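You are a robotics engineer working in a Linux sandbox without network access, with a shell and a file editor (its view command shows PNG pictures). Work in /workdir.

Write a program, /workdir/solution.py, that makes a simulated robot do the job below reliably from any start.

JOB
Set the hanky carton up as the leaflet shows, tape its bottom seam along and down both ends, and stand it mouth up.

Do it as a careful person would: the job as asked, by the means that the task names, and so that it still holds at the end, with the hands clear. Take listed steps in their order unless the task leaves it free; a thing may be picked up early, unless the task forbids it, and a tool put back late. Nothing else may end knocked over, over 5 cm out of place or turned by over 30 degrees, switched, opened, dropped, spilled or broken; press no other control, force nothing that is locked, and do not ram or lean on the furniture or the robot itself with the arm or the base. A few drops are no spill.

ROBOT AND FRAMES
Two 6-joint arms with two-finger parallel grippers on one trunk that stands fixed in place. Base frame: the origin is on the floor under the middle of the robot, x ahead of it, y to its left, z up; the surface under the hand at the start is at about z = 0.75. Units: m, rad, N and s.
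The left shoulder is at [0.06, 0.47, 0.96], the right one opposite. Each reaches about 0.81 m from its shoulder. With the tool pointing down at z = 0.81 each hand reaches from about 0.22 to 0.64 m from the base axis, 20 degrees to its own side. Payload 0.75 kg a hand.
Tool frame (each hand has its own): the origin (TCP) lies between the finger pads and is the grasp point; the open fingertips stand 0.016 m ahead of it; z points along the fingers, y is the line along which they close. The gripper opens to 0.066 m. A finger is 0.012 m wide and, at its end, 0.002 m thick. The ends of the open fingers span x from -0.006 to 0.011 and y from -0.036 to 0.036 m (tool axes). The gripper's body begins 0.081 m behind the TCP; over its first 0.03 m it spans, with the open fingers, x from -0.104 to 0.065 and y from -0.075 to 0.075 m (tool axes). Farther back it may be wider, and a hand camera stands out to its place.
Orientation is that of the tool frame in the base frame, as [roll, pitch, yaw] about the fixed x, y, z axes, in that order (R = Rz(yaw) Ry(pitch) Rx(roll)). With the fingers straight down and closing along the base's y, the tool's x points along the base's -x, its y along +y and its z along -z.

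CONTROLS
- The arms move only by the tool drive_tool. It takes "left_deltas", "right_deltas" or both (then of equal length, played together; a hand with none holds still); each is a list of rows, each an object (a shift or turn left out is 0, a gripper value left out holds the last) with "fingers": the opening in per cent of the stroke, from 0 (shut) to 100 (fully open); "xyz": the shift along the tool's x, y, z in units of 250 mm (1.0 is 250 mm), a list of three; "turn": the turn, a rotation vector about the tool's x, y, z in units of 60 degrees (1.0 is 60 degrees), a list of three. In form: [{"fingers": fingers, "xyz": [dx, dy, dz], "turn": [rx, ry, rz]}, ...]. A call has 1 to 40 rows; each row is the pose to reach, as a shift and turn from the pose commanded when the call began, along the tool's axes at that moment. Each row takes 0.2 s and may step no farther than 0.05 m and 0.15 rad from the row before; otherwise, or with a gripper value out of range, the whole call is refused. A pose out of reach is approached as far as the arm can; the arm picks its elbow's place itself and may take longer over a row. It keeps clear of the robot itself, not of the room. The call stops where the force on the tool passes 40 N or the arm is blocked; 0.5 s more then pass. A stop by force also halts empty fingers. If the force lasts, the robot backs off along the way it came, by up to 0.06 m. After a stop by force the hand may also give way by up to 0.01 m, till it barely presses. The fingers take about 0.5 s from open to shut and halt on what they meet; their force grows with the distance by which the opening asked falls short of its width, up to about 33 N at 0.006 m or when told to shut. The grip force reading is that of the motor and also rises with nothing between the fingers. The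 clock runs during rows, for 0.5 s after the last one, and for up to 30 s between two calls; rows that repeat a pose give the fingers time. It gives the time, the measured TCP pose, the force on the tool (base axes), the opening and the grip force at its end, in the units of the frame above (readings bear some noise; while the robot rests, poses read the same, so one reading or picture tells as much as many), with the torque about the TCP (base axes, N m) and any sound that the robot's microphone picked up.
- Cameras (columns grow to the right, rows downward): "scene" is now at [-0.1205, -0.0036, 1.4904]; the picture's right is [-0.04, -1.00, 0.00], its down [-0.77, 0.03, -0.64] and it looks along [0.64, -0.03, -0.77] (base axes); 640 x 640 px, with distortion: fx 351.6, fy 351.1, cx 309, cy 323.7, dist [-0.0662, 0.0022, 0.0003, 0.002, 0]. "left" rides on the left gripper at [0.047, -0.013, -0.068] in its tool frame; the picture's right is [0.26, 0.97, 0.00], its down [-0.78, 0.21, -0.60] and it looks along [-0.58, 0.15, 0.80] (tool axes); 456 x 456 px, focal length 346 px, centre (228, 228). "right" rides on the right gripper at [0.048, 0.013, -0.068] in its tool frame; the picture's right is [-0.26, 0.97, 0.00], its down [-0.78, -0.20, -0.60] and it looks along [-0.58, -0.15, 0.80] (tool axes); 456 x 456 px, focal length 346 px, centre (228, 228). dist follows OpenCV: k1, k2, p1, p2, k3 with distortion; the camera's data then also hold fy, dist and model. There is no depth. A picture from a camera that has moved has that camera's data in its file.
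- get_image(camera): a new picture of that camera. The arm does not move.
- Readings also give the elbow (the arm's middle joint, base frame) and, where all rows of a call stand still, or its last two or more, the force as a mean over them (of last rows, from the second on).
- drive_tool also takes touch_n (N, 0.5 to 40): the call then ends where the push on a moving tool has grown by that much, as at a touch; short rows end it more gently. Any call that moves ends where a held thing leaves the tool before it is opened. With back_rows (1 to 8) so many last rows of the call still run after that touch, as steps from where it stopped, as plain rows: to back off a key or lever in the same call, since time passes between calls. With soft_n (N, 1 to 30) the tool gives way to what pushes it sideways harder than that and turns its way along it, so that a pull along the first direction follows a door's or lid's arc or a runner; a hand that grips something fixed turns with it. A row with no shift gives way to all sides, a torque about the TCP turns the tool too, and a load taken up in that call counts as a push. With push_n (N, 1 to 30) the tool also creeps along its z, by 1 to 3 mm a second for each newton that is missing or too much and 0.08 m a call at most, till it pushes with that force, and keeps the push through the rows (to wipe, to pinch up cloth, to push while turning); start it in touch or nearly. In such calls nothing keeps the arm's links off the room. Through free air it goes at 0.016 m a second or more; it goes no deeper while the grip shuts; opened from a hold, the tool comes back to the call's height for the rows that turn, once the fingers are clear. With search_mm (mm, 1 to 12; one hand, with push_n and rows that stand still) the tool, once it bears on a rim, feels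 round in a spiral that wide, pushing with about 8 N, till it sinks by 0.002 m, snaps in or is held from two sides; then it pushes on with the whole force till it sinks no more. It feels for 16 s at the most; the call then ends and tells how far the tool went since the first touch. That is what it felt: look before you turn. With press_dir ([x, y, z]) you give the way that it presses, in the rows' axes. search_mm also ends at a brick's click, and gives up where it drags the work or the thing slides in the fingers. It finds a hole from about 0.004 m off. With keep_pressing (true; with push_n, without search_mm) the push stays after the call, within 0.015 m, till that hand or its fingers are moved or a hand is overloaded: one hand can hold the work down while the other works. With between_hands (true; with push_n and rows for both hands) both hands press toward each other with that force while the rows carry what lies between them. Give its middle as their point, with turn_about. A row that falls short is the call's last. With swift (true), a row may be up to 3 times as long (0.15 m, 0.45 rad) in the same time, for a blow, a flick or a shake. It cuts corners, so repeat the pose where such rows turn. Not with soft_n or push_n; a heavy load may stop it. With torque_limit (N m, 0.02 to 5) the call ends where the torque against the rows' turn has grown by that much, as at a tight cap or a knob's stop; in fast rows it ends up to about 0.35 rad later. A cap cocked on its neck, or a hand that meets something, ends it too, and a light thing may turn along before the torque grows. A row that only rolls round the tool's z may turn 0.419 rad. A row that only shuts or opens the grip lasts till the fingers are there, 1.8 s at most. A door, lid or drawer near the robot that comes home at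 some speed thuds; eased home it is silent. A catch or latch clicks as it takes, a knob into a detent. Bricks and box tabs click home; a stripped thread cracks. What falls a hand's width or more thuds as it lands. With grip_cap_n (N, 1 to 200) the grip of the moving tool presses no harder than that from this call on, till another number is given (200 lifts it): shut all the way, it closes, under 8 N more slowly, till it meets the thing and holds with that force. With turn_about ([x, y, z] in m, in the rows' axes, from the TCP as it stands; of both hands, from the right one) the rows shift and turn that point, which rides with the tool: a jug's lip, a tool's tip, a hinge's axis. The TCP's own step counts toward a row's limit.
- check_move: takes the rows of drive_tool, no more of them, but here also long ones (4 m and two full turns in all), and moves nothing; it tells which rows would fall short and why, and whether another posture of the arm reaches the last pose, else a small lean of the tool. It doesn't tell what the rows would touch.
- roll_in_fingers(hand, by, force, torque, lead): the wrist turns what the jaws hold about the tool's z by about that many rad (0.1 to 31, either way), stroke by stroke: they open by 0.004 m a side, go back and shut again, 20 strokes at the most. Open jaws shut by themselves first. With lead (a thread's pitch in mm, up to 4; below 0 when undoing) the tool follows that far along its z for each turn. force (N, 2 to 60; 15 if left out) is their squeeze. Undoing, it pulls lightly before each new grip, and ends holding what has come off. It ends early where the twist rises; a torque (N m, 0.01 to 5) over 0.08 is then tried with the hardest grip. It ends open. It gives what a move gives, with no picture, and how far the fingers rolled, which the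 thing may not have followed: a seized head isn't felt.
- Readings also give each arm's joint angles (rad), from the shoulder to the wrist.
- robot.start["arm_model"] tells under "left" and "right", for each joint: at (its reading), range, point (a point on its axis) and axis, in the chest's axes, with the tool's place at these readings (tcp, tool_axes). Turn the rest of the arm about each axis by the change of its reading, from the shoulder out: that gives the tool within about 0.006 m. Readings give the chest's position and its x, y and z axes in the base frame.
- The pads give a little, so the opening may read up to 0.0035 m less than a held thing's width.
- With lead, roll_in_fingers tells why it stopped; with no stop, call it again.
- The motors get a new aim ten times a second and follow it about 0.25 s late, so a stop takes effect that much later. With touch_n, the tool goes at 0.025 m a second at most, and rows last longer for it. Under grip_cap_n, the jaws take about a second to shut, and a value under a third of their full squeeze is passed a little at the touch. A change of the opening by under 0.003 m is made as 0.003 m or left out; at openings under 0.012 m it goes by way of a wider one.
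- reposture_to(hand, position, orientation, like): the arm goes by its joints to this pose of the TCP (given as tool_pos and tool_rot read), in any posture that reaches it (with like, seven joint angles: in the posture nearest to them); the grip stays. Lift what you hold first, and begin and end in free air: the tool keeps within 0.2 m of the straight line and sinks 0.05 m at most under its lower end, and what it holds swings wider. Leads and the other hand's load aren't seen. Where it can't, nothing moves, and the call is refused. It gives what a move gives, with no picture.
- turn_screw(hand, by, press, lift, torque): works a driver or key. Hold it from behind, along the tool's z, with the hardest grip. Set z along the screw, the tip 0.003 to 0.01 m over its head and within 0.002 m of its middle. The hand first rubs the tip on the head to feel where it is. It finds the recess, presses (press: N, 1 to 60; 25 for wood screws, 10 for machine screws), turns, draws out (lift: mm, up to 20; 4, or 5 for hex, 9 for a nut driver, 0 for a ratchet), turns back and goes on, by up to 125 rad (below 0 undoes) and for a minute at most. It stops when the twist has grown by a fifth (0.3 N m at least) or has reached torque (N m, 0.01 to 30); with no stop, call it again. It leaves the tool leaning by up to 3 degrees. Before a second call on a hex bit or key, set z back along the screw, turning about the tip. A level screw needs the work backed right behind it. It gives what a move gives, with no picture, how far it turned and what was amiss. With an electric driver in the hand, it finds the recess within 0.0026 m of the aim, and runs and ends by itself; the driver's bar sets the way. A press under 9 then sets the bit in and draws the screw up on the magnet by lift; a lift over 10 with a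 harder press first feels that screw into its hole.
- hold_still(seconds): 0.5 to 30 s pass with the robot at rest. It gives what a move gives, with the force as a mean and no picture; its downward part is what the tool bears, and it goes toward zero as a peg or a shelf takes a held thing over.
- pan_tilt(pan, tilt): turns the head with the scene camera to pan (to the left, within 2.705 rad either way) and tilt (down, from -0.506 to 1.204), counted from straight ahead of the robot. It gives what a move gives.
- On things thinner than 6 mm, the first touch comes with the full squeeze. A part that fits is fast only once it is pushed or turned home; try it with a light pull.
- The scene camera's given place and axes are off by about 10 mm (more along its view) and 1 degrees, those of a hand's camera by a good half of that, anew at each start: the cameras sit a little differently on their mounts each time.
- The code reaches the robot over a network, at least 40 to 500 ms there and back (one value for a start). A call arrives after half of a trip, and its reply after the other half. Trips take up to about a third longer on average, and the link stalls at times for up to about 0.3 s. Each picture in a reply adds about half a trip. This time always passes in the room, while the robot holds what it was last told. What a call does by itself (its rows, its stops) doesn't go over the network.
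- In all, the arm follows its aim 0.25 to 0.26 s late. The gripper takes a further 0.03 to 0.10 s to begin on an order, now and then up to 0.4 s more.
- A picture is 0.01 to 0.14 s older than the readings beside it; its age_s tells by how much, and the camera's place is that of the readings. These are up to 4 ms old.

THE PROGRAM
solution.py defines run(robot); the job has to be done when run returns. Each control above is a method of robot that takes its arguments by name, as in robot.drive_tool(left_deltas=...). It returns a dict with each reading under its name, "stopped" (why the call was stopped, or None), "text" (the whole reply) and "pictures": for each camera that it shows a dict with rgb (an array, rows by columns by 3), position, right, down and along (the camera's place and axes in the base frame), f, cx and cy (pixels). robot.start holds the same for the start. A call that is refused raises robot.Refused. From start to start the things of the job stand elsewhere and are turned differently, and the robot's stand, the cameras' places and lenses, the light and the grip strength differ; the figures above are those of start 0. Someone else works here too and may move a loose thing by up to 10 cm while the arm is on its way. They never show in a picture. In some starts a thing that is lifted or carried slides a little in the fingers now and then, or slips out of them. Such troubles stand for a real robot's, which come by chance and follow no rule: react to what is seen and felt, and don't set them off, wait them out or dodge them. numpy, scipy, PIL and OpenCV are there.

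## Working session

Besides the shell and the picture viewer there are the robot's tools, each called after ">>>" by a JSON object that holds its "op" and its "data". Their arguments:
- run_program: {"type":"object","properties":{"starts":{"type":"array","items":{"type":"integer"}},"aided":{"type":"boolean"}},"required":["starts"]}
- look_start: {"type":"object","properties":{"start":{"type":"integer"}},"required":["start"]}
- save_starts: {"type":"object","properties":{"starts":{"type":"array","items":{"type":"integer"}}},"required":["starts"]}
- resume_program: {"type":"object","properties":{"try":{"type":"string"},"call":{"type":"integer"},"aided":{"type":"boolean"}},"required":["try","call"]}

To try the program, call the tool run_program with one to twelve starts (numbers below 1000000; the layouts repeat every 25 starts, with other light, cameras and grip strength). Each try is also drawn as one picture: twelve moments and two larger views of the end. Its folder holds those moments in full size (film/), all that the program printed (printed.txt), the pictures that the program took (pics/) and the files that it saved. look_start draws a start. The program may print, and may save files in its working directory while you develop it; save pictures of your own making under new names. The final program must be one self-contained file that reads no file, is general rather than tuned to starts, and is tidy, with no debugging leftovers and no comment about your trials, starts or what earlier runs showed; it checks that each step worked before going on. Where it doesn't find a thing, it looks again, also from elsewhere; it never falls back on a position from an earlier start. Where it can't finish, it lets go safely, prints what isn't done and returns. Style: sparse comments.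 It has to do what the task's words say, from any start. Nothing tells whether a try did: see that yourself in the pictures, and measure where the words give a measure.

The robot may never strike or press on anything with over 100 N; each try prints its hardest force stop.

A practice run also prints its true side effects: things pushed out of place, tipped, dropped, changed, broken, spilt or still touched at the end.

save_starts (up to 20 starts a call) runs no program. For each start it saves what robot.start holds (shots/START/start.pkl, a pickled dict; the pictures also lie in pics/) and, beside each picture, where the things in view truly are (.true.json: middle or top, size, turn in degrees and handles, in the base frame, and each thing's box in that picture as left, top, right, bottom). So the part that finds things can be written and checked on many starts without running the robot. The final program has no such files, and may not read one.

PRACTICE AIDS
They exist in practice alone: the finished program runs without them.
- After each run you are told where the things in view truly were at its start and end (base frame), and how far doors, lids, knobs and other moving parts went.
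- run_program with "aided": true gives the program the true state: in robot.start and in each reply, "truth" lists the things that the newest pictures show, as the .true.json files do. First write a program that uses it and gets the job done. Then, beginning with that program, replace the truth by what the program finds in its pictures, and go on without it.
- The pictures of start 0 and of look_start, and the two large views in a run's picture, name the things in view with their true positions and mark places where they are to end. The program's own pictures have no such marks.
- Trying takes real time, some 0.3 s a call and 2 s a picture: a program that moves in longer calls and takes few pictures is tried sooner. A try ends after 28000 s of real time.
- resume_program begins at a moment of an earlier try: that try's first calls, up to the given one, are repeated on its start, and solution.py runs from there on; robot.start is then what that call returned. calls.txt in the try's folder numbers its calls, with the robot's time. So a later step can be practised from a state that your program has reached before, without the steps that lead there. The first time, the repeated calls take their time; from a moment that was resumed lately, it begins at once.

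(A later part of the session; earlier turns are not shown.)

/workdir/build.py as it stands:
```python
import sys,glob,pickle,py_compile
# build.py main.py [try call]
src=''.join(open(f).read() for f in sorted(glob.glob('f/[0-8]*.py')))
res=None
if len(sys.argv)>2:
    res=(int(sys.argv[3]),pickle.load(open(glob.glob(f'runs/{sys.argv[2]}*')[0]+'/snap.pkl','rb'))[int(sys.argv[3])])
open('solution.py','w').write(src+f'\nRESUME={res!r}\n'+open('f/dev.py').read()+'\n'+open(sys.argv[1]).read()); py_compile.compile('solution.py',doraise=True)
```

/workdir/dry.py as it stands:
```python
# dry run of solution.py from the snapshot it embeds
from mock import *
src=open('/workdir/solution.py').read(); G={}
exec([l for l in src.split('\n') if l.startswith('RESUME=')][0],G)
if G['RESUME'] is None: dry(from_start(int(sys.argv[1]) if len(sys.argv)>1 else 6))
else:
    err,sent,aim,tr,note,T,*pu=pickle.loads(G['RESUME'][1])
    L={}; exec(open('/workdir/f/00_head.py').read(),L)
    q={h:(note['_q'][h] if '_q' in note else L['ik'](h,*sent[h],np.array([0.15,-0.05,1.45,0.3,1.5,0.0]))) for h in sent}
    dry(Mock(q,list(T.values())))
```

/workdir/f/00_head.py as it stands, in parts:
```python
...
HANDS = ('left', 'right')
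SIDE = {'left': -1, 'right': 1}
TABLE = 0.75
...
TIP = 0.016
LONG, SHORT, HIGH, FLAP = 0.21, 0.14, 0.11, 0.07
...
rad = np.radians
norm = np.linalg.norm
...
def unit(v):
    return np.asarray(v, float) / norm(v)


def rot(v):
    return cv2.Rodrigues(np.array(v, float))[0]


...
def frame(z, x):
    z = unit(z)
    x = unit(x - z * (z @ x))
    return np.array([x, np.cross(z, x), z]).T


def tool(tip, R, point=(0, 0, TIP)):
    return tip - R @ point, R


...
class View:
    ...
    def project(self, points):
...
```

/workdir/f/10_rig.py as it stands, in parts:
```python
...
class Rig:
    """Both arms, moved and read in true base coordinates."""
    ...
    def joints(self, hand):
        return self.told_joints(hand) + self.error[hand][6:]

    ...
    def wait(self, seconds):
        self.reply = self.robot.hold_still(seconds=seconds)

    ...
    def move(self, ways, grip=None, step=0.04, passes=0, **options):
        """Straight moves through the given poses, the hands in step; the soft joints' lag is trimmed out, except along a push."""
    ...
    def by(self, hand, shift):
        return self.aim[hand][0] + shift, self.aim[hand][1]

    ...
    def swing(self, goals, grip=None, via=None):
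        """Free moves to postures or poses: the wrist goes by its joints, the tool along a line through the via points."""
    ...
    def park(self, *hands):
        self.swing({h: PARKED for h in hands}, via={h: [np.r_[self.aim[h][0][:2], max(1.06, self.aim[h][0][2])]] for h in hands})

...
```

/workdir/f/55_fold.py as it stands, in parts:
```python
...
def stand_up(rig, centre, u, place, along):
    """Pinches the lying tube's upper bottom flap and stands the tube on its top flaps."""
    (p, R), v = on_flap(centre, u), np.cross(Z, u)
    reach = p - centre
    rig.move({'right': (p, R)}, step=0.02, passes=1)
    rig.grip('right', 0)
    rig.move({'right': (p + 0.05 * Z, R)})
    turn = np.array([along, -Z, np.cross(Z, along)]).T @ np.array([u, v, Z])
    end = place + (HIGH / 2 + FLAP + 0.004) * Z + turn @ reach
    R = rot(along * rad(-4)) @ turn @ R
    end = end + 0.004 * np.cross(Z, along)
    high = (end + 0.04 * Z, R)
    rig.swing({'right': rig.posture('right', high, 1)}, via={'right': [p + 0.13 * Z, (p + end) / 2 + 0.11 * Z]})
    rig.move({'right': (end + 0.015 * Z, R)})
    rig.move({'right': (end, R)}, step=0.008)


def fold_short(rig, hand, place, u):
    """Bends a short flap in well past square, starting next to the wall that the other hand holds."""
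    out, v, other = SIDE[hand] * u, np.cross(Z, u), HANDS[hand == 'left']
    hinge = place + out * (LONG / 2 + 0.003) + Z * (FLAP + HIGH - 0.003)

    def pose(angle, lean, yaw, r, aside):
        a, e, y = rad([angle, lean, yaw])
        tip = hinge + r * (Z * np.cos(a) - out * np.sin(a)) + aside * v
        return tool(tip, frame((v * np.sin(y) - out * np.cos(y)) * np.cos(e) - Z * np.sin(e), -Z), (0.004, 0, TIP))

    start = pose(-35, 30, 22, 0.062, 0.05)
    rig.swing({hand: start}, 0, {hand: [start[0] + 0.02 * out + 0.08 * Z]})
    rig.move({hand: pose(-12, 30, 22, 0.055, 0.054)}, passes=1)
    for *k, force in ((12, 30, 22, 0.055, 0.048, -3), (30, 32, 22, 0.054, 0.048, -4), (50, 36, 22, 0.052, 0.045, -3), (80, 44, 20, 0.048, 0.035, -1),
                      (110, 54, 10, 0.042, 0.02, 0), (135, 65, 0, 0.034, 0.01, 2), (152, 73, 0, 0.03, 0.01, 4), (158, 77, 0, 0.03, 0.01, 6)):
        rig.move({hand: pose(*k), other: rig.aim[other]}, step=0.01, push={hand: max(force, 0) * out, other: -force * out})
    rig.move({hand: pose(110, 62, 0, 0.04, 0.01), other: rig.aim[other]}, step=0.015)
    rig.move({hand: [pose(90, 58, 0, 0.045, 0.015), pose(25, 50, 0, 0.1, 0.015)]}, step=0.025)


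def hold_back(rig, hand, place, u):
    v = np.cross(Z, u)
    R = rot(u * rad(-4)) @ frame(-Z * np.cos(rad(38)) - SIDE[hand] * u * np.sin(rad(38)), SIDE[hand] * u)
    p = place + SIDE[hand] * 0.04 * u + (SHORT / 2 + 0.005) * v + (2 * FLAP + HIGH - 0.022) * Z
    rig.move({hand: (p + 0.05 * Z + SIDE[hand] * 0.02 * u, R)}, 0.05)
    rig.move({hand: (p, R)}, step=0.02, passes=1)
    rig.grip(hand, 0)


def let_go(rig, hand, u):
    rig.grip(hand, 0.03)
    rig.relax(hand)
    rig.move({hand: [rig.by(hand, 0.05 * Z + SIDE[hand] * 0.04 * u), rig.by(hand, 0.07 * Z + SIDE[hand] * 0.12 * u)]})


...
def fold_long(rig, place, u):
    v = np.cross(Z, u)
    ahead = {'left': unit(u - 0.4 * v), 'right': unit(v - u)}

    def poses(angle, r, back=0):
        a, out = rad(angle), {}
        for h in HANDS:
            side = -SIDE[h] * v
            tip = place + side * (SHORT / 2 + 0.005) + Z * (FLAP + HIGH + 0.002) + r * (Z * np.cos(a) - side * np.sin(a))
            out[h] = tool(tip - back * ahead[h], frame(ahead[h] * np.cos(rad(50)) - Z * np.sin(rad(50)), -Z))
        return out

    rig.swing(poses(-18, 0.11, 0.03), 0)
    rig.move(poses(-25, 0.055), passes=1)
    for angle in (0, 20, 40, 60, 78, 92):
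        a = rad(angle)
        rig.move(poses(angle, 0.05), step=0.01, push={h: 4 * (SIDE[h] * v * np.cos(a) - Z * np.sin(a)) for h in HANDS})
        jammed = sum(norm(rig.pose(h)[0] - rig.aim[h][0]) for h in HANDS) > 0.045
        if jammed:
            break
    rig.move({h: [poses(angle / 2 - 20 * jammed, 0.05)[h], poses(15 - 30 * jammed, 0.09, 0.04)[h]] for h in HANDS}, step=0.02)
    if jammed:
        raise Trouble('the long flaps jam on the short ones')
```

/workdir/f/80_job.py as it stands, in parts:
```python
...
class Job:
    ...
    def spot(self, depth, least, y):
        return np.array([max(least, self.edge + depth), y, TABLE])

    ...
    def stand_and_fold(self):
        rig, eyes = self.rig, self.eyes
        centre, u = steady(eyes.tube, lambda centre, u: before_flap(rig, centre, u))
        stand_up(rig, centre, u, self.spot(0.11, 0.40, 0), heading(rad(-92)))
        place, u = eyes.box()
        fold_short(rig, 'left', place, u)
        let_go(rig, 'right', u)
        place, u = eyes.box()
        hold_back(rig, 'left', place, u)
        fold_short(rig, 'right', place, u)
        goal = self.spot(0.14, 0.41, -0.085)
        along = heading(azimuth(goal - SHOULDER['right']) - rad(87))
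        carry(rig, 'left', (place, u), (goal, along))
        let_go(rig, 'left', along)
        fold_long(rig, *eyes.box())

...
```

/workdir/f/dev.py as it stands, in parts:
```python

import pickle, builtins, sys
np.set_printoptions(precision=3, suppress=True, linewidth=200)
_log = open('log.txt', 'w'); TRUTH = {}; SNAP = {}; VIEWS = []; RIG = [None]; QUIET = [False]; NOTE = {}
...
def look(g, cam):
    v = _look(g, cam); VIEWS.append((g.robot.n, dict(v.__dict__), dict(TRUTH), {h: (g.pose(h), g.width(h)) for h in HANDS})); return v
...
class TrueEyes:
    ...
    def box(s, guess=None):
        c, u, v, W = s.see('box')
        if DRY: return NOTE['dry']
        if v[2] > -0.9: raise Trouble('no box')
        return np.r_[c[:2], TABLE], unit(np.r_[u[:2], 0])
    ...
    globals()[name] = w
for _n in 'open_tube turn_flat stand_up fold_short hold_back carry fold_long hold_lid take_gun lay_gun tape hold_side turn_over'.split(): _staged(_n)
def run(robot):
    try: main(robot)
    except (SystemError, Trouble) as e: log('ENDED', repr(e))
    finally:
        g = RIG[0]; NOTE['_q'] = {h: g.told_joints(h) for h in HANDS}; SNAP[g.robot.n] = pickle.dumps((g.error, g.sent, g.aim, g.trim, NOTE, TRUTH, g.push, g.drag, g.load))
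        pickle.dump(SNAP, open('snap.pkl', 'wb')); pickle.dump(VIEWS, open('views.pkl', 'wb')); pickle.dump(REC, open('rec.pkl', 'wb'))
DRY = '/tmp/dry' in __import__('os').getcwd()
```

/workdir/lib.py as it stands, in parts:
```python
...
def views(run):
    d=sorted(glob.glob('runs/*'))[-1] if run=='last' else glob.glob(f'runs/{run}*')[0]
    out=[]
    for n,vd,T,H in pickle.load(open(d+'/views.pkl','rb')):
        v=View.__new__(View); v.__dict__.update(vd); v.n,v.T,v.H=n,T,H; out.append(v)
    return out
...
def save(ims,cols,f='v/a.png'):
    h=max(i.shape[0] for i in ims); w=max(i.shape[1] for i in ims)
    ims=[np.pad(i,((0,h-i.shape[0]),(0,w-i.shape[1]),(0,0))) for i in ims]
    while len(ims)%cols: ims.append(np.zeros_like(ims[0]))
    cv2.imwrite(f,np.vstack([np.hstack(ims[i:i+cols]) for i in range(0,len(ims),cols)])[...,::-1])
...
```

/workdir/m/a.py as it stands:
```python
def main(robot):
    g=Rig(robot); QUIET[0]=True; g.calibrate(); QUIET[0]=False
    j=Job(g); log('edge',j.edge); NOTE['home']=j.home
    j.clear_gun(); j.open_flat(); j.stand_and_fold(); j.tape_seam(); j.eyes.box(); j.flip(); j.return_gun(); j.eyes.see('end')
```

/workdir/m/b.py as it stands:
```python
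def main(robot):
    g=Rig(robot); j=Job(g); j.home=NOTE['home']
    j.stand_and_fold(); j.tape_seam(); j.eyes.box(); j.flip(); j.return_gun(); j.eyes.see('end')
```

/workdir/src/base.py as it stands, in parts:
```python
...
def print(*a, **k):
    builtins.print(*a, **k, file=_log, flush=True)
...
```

```bash
cd /workdir && ls runs/049_start10/film; python3 - <<'E'
from lib import *
fs=sorted(glob.glob('runs/049_start10/film/*.png'))
ims=[cv2.imread(f)[...,::-1] for f in fs]; print(ims[0].shape)
V=views('047_start10')
out=[]
for v in V:
    if v.name in HANDS:
        o=HANDS[v.name=='left']; p,R=v.H[o][0]; c=p-0.08*R[:,2]; uv=v.project(c)
        if 60<uv[0]<400 and 60<uv[1]<400: print(v.n,v.name,uv,norm(c-v.p),(v.p-c)@R)
save([cv2.resize(i,None,fx=0.8,fy=0.8) for i in ims[2:10]],4)
E
```

```text
00_0s.png
01_22s.png
02_34s.png
03_57s.png
04_74s.png
05_86s.png
06_94s.png
07_100s.png
08_116s.png
09_136s.png
10_151s.png
11_163s.png
(400, 640, 3)
24 left [152.801 112.637] 0.7117572895378258 [ 0.317 -0.356  0.529]
```

View /workdir/v/a.png

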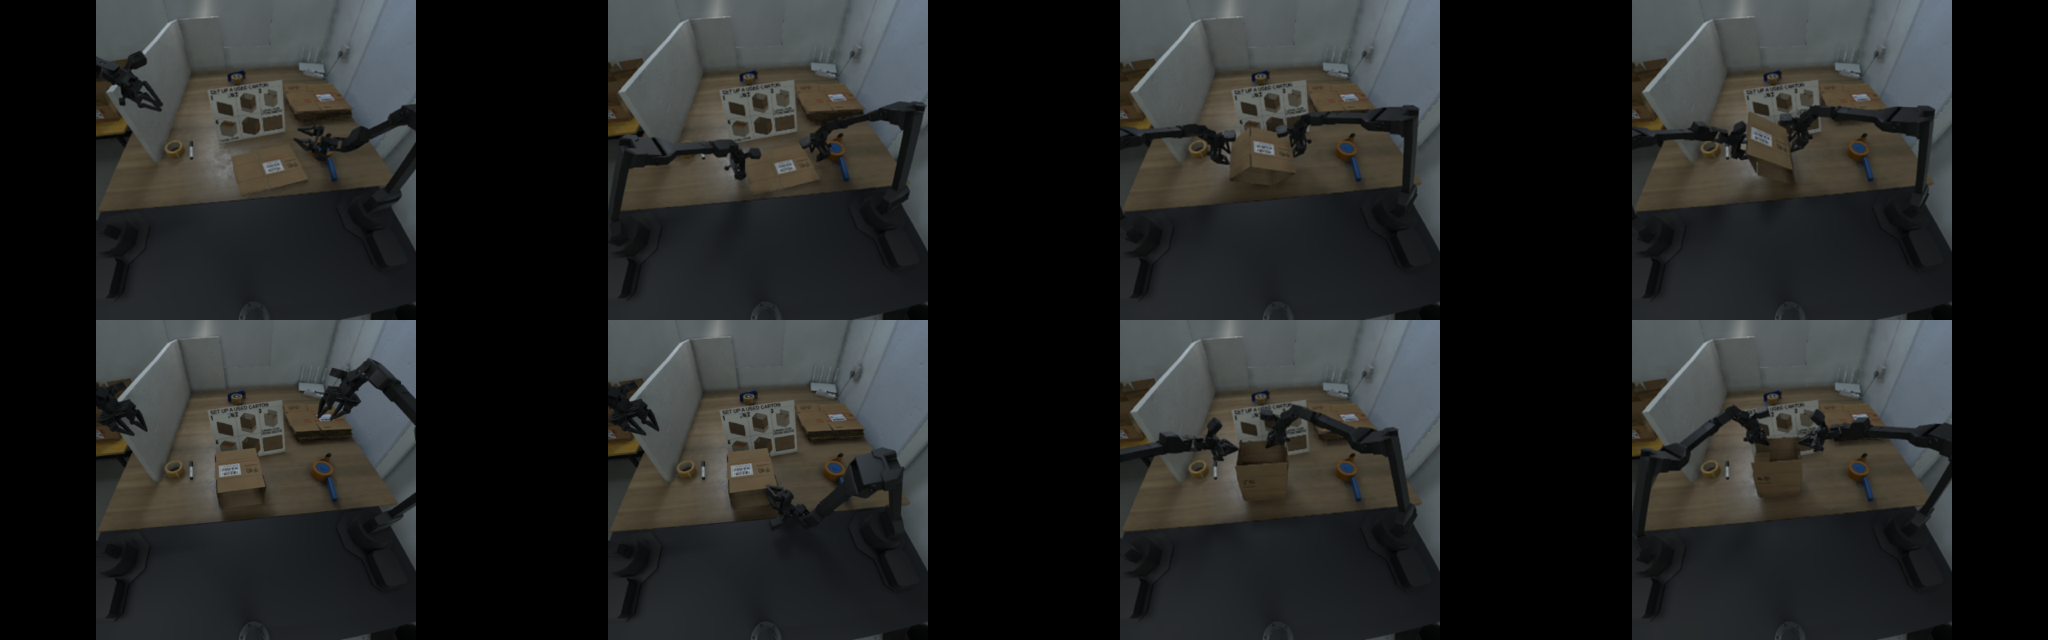

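```bash
cd /workdir && python3 - <<'E'
s=open('f/55_fold.py').read()
a=s.index('def fold_short'); b=s.index('def hold_back')
s=s[:a]+'''def on_short(hand, place, u, angle, lean, yaw, r, aside):
    """The shut fingers' tip on a short flap that is bent by angle, r from its crease."""
    (a, e, y), out, v = rad([angle, lean, yaw]), SIDE[hand] * u, np.cross(Z, u)
    tip = place + out * (LONG / 2 + 0.003) + Z * (FLAP + HIGH - 0.003) + r * (Z * np.cos(a) - out * np.sin(a)) + aside * v
    return tool(tip, frame((v * np.sin(y) - out * np.cos(y)) * np.cos(e) - Z * np.sin(e), -Z), (0.004, 0, TIP))


def fold_short(rig, hand, place, u):
    """Bends a short flap in, next to the wall that the other hand holds, so that the tube stays square."""
    out, other = SIDE[hand] * u, HANDS[hand == 'left']

    def pose(*k):
        return on_short(hand, place, u, *k)

    start = pose(-35, 30, 22, 0.062, 0.05)
    rig.swing({hand: start}, 0, {hand: [start[0] + 0.02 * out + 0.08 * Z]})
    rig.move({hand: pose(-12, 30, 22, 0.055, 0.05)}, passes=1)
    for *k, force in ((12, 30, 22, 0.055, 0.048, 3), (30, 32, 22, 0.054, 0.048, 4), (50, 36, 22, 0.052, 0.045, 3),
                      (80, 44, 20, 0.048, 0.035, 1), (110, 54, 10, 0.042, 0.02, 0)):
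        rig.move({hand: pose(*k), other: rig.aim[other]}, step=0.01, push={other: force * out})
    rig.move({hand: [pose(70, 52, 0, 0.05, 0.015), pose(20, 50, 0, 0.1, 0.015)]}, step=0.025)


def crease_shorts(rig, place, u):
    """Bends both short flaps far in and holds them there, so that they spring back no farther than level."""
    def poses(angle, lean, r):
        return {h: on_short(h, place, u, angle, lean, -SIDE[h] * 20, r, 0) for h in HANDS}

    rig.swing(poses(20, 52, 0.09), 0)
    for k in ((60, 52, 0.05), (105, 56, 0.042), (130, 66, 0.032)):
        rig.move(poses(*k), step=0.012)
    for k, force in (((145, 74, 0.026), 2), ((152, 77, 0.024), 5)):
        rig.move(poses(*k), step=0.006, push={h: SIDE[h] * force * u for h in HANDS})
    rig.wait(3)
    rig.move(poses(120, 70, 0.032), step=0.01)
    rig.move({h: [poses(70, 58, 0.045)[h], poses(20, 52, 0.09)[h]] for h in HANDS}, step=0.02)


'''+s[b:]
open('f/55_fold.py','w').write(s)
s=open('f/dev.py').read()
s=s.replace("stand_up fold_short","stand_up crease_shorts fold_short")
open('f/dev.py','w').write(s)
E
cat > m/c.py <<'E'
def main(robot):
    g=Rig(robot); j=Job(g); e=j.eyes; NOTE['dry']=(np.array([0.42,-0.01,TABLE]),-Y)
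    c,u=e.box(); let_go(g,'left',u)
    w=g.wait
    def ww(s):
        for k in range(3): w(1)
    g.wait=ww
    crease_shorts(g,*e.box()); w(2); e.box()
    g.wait=lambda s:w(10)
    crease_shorts(g,*e.box()); w(2); e.box()
    g.park('left'); v=g.look('scene')
    P=np.array([0.2,-0.03,1.2]); d=unit(P-v.p)
    R=frame(Y-d*(d@Y),np.cross(d,Y)); 
    g.swing({'right':(P,R)},0,{'right':[np.array([0.35,-0.2,1.15])]}); g.look('scene')
    g.swing({'right':(P,R@rot(Z*np.pi/2*np.sign(-g.joints('right')[5])))},0); g.look('scene')
E
python3 build.py m/c.py 049_start10 107 && V=1 python3 dry.py | tail -4; tail -1 /tmp/dry/log.txt
```

```text
call 18 right p=[ 0.424 -0.088  1.03 ] q=[ 0.58  0.44  1.19  0.65  1.36 -1.42] margin=73 [] 
call 19 left p=[0.426 0.36  1.146] q=[ 0.11 -0.08  1.44  0.34  1.53 -0.01] margin=113 [] 
call 20 right p=[ 0.205 -0.022  1.193] q=[ 1.07 -0.23  2.01  1.87  0.47  1.96] margin=84 [] 
call 21 right p=[ 0.205 -0.022  1.193] q=[ 1.07 -0.23  2.01  1.87  0.47  0.38] margin=233 [] 
142 34s sw r[206 -24 1190] e[6 6 -10] F[0 0 0] w0 W=89 bB=-3 lB=80 rB=82 [352 -9 876] -91/90
```

>>> {"op": "resume_program", "data": {"try": "049_start10", "call": 107, "aided": true}}

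```text
start 10: the program ran to its end; ended at 204 s after 36 calls; force stops 0; side effects: none; picture: runs/050_start10/film.png
truly, at the start (base frame, m): hanky carton middle [0.376, -0.07, 0.751], turned -81.0 degrees; hanky carton left wall middle [0.37, -0.036, 0.757], turned to 2.0 degrees (shut 90.0, open 0.0); hanky carton left bottom flap middle [0.284, -0.049, 0.757], turned to 0.0 degrees (shut 90.0, open 0.0); hanky carton left top flap middle [0.456, -0.022, 0.757], turned to 0.0 degrees (shut 90.0, open 0.0); hanky carton front bottom flap middle [0.287, -0.085, 0.751], turned to 0.0 degrees (shut 90.0, open 0.0); hanky carton front top flap middle [0.465, -0.056, 0.751], turned to 0.0 degrees (shut 90.0, open 0.0); hanky carton back bottom flap middle [0.309, -0.223, 0.76], turned to 0.0 degrees (shut 90.0, open 0.0); hanky carton back wall middle [0.398, -0.208, 0.76], turned to 178.0 degrees (shut 90.0, open 0.0); hanky carton back top flap middle [0.487, -0.194, 0.76], turned to 0.0 degrees (shut 90.0, open 0.0); marker pen middle [0.555, 0.275, 0.759], turned 7.0 degrees; carton leaflet middle [0.714, -0.073, 0.883], turned -81.0 degrees; new tape roll middle [0.555, 0.365, 0.774], turned -90.0 degrees; blue tape gun middle [0.413, -0.455, 0.779], turned -8.0 degrees
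truly, at the end (base frame, m): hanky carton middle [0.351, -0.014, 0.875], turned -90.0 degrees; hanky carton front bottom flap middle [0.352, -0.014, 0.966], turned to 1.3 degrees (shut 90.0, open 0.0); hanky carton right bottom flap middle [0.42, -0.082, 0.93], turned to 84.6 degrees (shut 90.0, open 0.0); hanky carton left bottom flap middle [0.425, 0.06, 0.924], turned to 94.1 degrees (shut 90.0, open 0.0); hanky carton left wall middle [0.423, 0.095, 0.875], turned to 92.4 degrees (shut 90.0, open 0.0); hanky carton back bottom flap middle [0.493, -0.009, 0.966], turned to 1.4 degrees (shut 90.0, open 0.0); new tape roll middle [0.555, 0.365, 0.774], turned -90.0 degrees; marker pen middle [0.555, 0.275, 0.759], turned 7.0 degrees; hanky carton left top flap middle [0.423, 0.095, 0.788], turned to 0.0 degrees (shut 90.0, open 0.0); hanky carton back wall middle [0.494, -0.009, 0.875], turned to 87.6 degrees (shut 90.0, open 0.0); hanky carton front top flap middle [0.35, -0.014, 0.785], turned to -0.7 degrees (shut 90.0, open 0.0)
truly, parts that move: hanky carton left wall turns from 90 (shut) to 0 (open) degrees: 2 at the start, 2 to 93.9 on the way, 92.4 at the end; hanky carton left bottom flap turns from 90 (shut) to 0 (open) degrees: 0 at the start, 0 to 154.9 on the way, 94.1 at the end; hanky carton left top flap turns from 90 (shut) to 0 (open) degrees: 0 at the start, 0 to 0 on the way, 0 at the end; hanky carton front bottom flap turns from 90 (shut) to 0 (open) degrees: 0 at the start, -3.9 to 6.6 on the way, 1.3 at the end; hanky carton front top flap turns from 90 (shut) to 0 (open) degrees: 0 at the start, -4 to 2.4 on the way, -0.7 at the end; hanky carton back bottom flap turns from 90 (shut) to 0 (open) degrees: 0 at the start, -5.4 to 8.9 on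 the way, 1.4 at the end; hanky carton back wall turns from 90 (shut) to 0 (open) degrees: 178 at the start, 86.1 to 178 on the way, 87.6 at the end; hanky carton back top flap turns from 90 (shut) to 0 (open) degrees: 0 at the start, -2.1 to 6.6 on the way, 1 at the end
```

```bash
cd /workdir; ./L | cut -c1-190;  python3 - <<'E'
from lib import *
V=views('last')[-2:]; out=[]
for v in V:
    p,R=v.H['right'][0]; k=0 if abs(R[:,0]@unit(p-v.p))<0.6 else 1
    a,b=np.arange(0.04,-0.24,-0.0004),np.arange(-0.13,0.13,0.0004)
    P=p+a[None,:,None]*R[:,2]+b[:,None,None]*R[:,k]
    im=cv2.remap(v.rgb,v.project(P).astype(np.float32),None,cv2.INTER_CUBIC); im=(255*np.clip(im/170,0,1)**0.6).astype(np.uint8)
    for t in np.arange(-0.2,0.041,0.02): x=int((0.04-t)/0.0004); im[::4,min(x,699)]=(255,0,0); cv2.putText(im,f'{t*1000:.0f}',(x,12),0,0.35,(255,255,0))
    for t in np.arange(-0.12,0.121,0.02): y=int((t+0.13)/0.0004); im[y,::4]=(255,0,0); cv2.putText(im,'xy'[k]+f'{t*1000:.0f}',(0,y),0,0.35,(255,255,0))
    out.append(im)
save(out,2)
E
```

```text
/workdir/runs/050_start10
108 see gun [449 -450 779] -8.0 0
109 146s see box [424 -11 875] -92 v[-0. -0. -1.] W=89 bB=-3 lB=80 rB=82 
110 147s g l[498 28 975] e[1 4 -3] F[3 -2 2] w30 W=89 lB=80 rB=82 [351 -9 875] -91/90
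111 149s m l[503 150 1045] e[1 3 -0] F[6 -2 0] W=89 lB=80 rB=82 [351 -9 875] -91/90
112 149s see box [424 -11 875] -92 v[-0. -0. -1.] W=89 lB=80 rB=82 
-- crease_shorts
113 150s sw l[424 74 1029] e[-1 1 3] F[4 -4 0] w0 r[423 -94 1027] e[0 0 0] F[-5 -4 -2] w0 W=89 lB=80 rB=82 [351 -9 875] -91/90
114 152s m l[423 61 970] e[-1 1 2] F[0 -1 2] r[424 -81 968] e[1 0 1] F[1 0 2] W=89 lB=80 rB=82 [351 -9 875] -91/90
115 153s m l[428 63 945] e[4 1 14] F[-2 5 14] r[429 -82 944] e[6 1 13] F[2 -0 13] W=88 lB=90 rB=90 bT=2 [354 -9 875] -91/90
116 154s m l[429 72 938] e[3 -4 15] F[-2 3 17] r[424 -92 936] e[2 5 13] F[1 1 10] W=89 bB=5 fB=2 lB=112 rB=107 bT=2 [354 -9 875] -91/90
117 155s m l[425 79 933] e[-2 -4 11] F[-2 -0 18] r[420 -101 930] e[0 3 8] F[-3 2 15] W=89 bB=8 fB=3 lB=144 rB=132 [353 -9 875] -91/90
118 156s m l[425 79 931] e[-2 -6 9] F[-3 -1 21] r[421 -105 928] e[1 2 6] F[-3 3 18] W=89 bB=9 fB=4 lB=154 rB=145 [353 -9 875] -91/90
119 158s wait W=89 bB=9 fB=4 lB=154 rB=146 [353 -9 875] -91/90
120 159s wait W=89 bB=9 fB=4 lB=154 rB=146 [353 -9 875] -91/90
121 161s wait W=89 bB=9 fB=4 lB=154 rB=146 [353 -9 875] -91/90
122 162s m l[432 73 935] e[6 2 7] F[2 2 14] r[428 -95 933] e[7 -3 5] F[-2 -5 14] W=90 bB=5 fB=3 lB=128 rB=114 bT=5 fT=-4 [358 -13 875] -91/90
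123 163s m l[422 74 1025] e[-2 1 -2] F[1 0 -1] r[423 -94 1023] e[0 0 -4] F[-0 1 -2] W=90 lB=92 rB=85 [353 -13 875] -91/90
124 166s wait W=90 lB=92 rB=85 [353 -13 875] -91/90
125 166s see box [425 -12 875] -92 v[-0. -0. -1.] W=90 lB=92 rB=85 
126 166s see box [425 -12 875] -92 v[-0. -0. -1.] W=90 lB=92 rB=85 
-- crease_shorts
127 167s sw l[424 74 1028] e[-0 3 1] F[-0 0 -1] w0 r[425 -95 1028] e[1 1 1] F[-2 -2 -2] w0 W=90 lB=92 rB=85 [353 -13 875] -91/90
128 169s m l[424 60 970] e[-1 1 3] F[-0 -0 2] r[426 -83 969] e[1 0 2] F[1 1 2] W=90 lB=92 rB=85 [353 -13 875] -91/90
129 170s m l[425 61 935] e[0 1 3] F[-0 1 2] r[430 -84 944] e[5 1 12] F[-0 -0 14] W=91 lB=109 rB=90 bT=3 [355 -14 876] -91/90
130 171s m l[424 69 929] e[-2 -5 6] F[-3 3 5] r[425 -94 936] e[2 5 13] F[-0 -1 9] W=91 bB=5 fB=4 lB=132 rB=108 [354 -15 875] -91/90
131 172s m l[422 74 927] e[-5 -8 5] F[-3 -3 4] r[424 -104 930] e[2 2 7] F[-2 -1 15] W=92 bB=7 fB=6 lB=151 rB=131 [352 -17 875] -91/90
132 173s m l[421 72 926] e[-6 -12 4] F[-3 -6 7] r[423 -107 928] e[1 2 5] F[-2 3 18] W=94 bB=8 fB=6 lB=155 rB=140 [352 -21 875] -91/90
133 183s wait W=94 bB=8 fB=7 lB=155 rB=140 [352 -21 875] -91/90
134 184s m l[432 69 929] e[5 -1 1] F[2 -2 5] r[432 -98 932] e[9 -4 5] F[-4 -6 15] W=94 bB=6 fB=6 lB=140 rB=138 bT=7 fT=-3 [360 -21 875] -91/90
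135 186s m l[423 73 1026] e[-1 2 -1] F[0 -1 -2] r[424 -95 1024] e[-1 1 -3] F[1 1 -2] W=92 lB=94 rB=85 [351 -14 875] -90/90
136 189s wait W=92 lB=94 rB=85 [351 -14 875] -90/90
137 189s see box [423 -11 875] -91 v[-0. -0. -1.] W=92 lB=94 rB=85 
138 191s sw l[432 357 1131] e[-2 3 3] F[1 -0 -2] w0 W=92 lB=94 rB=85 [351 -14 875] -90/90
140 200s sw r[200 -30 1200] e[0 -0 -0] F[-2 -3 -1] w0 W=92 lB=94 rB=85 [351 -14 875] -90/90
142 203s sw r[200 -29 1201] e[0 1 1] F[-1 -2 0] w0 W=92 lB=94 rB=85 [351 -14 875] -90/90
```

View /workdir/v/a.png

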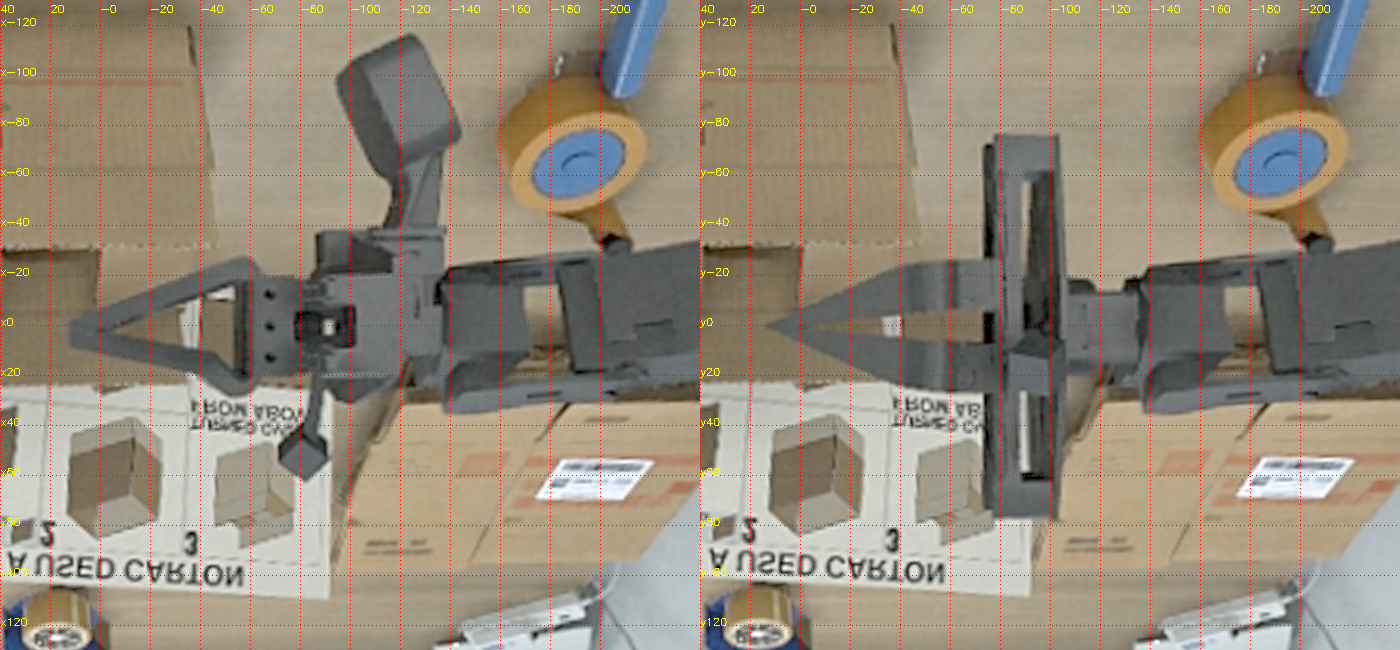

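```bash
cd /workdir && python3 - <<'E'
from lib import *
im=cv2.imread('runs/049_start10/film.png')[...,::-1]; print(im.shape)
h=im.shape[0]; save([im[int(h*0.55):]],1)
E
```

```text
(1000, 1280, 3)
```

View /workdir/v/a.png

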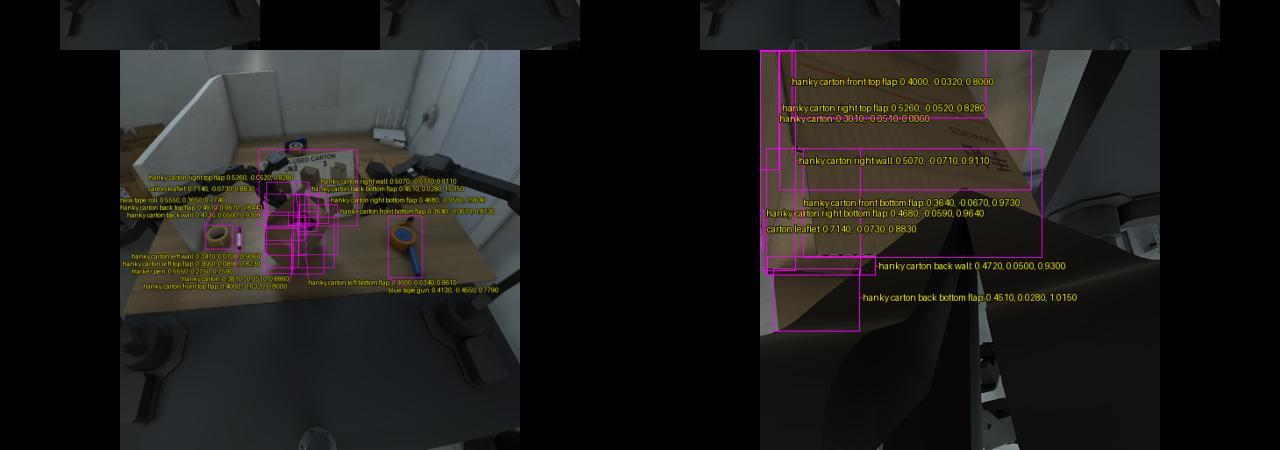

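```bash
cd /workdir && python3 - <<'E'
s=open('f/55_fold.py').read()
a=s.index('def on_short'); b=s.index('def hold_back')
s=s[:a]+'''def on_short(hand, place, u, angle, r):
    """The point of a short flap that is bent by angle, r from its crease."""
    out = SIDE[hand] * u
    return place + out * (LONG / 2 + 0.003 - r * np.sin(rad(angle))) + Z * (FLAP + HIGH - 0.003 + r * np.cos(rad(angle)))


def fold_short(rig, hand, place, u):
    """Bends a short flap in, next to the wall that the other hand holds, so that the tube stays square."""
    out, v, other = SIDE[hand] * u, np.cross(Z, u), HANDS[hand == 'left']

    def pose(angle, lean, yaw, r, aside):
        R = frame(v * np.sin(rad(yaw)) - out * np.cos(rad(yaw)) - Z * np.tan(rad(lean)), -Z)
        return tool(on_short(hand, place, u, angle, r) + aside * v, R, (0.004, 0, TIP))

    start = pose(-35, 30, 22, 0.062, 0.05)
    rig.swing({hand: start}, 0, {hand: [start[0] + 0.02 * out + 0.08 * Z]})
    rig.move({hand: pose(-12, 30, 22, 0.055, 0.05)}, passes=1)
    for *k, force in ((12, 30, 22, 0.055, 0.048, 3), (30, 32, 22, 0.054, 0.048, 4), (50, 36, 22, 0.052, 0.045, 3),
                      (80, 44, 16, 0.048, 0.035, 1), (110, 50, 4, 0.042, 0.02, 0)):
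        rig.move({hand: pose(*k), other: rig.aim[other]}, step=0.01, push={other: force * out})
    rig.move({hand: [pose(70, 50, 0, 0.05, 0.015), pose(20, 50, 0, 0.1, 0.015)]}, step=0.025)


def crease_shorts(rig, place, u):
    """Bends both short flaps far in and holds them there, so that they spring back no farther than level."""
    v = np.cross(Z, u)

    def poses(angle, r, lean=0):
        return {h: tool(on_short(h, place, u, angle, r) + 0.01 * v, frame(-Z - SIDE[h] * u * np.tan(rad(lean)), -v)) for h in HANDS}

    rig.swing(poses(10, 0.085, 25), 0)
    rig.move(poses(35, 0.058, 15), passes=1)
    for k in ((70, 0.05, 5), (105, 0.04), (130, 0.034)):
        rig.move(poses(*k), step=0.012)
    for k, force in (((145, 0.03), 2), ((152, 0.029), 5)):
        rig.move(poses(*k), step=0.006, push={h: SIDE[h] * force * u for h in HANDS})
    rig.wait(2.5)
    rig.move(poses(125, 0.032), step=0.01)
    rig.move({h: [poses(70, 0.045)[h], poses(25, 0.09, 20)[h]] for h in HANDS}, step=0.02)


'''+s[b:]
s=s.replace("(HIGH / 2 + FLAP + 0.004) * Z + turn @ reach","(HIGH / 2 + FLAP) * Z + turn @ reach")
s=s.replace("rig.swing(poses(-18, 0.11, 0.03), 0)","rig.swing(poses(-18, 0.11, 0.03), 0.012)").replace("side * (SHORT / 2 + 0.005) + Z * (FLAP + HIGH + 0.002) + r * (Z * np.cos(a) - side * np.sin(a))","side * (SHORT / 2 + 0.011) + Z * (FLAP + HIGH + 0.002) + r * (Z * np.cos(a) - side * np.sin(a))")
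s=s.replace("[poses(angle / 2 - 20 * jammed, 0.05)[h], poses(15 - 30 * jammed, 0.09, 0.04)[h]]","[poses(-40 if jammed else 45, 0.05)[h], poses(-30 if jammed else 15, 0.09, 0.04)[h]]")
open('f/55_fold.py','w').write(s)
s=open('f/80_job.py').read()
s=s.replace('''        goal = self.spot(0.14, 0.41, -0.085)
''','''        let_go(rig, 'left', u)
        crease_shorts(rig, *eyes.box())
        place, u = eyes.box()
        rig.move({'right': rig.by('right', 0.12 * u + 0.03 * Z)})
        hold_back(rig, 'left', place, u)
        goal = self.spot(0.14, 0.41, -0.085)
''')
open('f/80_job.py','w').write(s)
s=open('f/dev.py').read()
s=s.replace("def run(robot):","if DRY:\n    _pose = Rig.pose; Rig.pose = lambda g, h: g.aim[h] if h in g.aim and g.push[h].any() else _pose(g, h)\ndef run(robot):").replace("\nDRY = '/tmp/dry' in __import__('os').getcwd()","").replace("import pickle, builtins, sys","import pickle, builtins, sys\nDRY = '/tmp/dry' in __import__('os').getcwd()")
open('f/dev.py','w').write(s)
E
python3 build.py m/a.py && for n in 1 5 14; do echo "== $n"; python3 dry.py $n 2>&1 | awk '!s[$3 $4 $5 $6]++' | tail -8; tail -1 /tmp/dry/log.txt; done; python3 build.py m/b.py 048_start10 64
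```

```text
== 1
226 307s see end [419 -210 759] -69 v[ 0.93  0.36 -0.  ] W=2  
== 5
223 307s see end [515 -105 759] -97 v[ 0.99 -0.12 -0.  ] W=2  
== 14
222 304s see end [500 23 759] -92 v[ 1.   -0.03 -0.  ] W=2  
```

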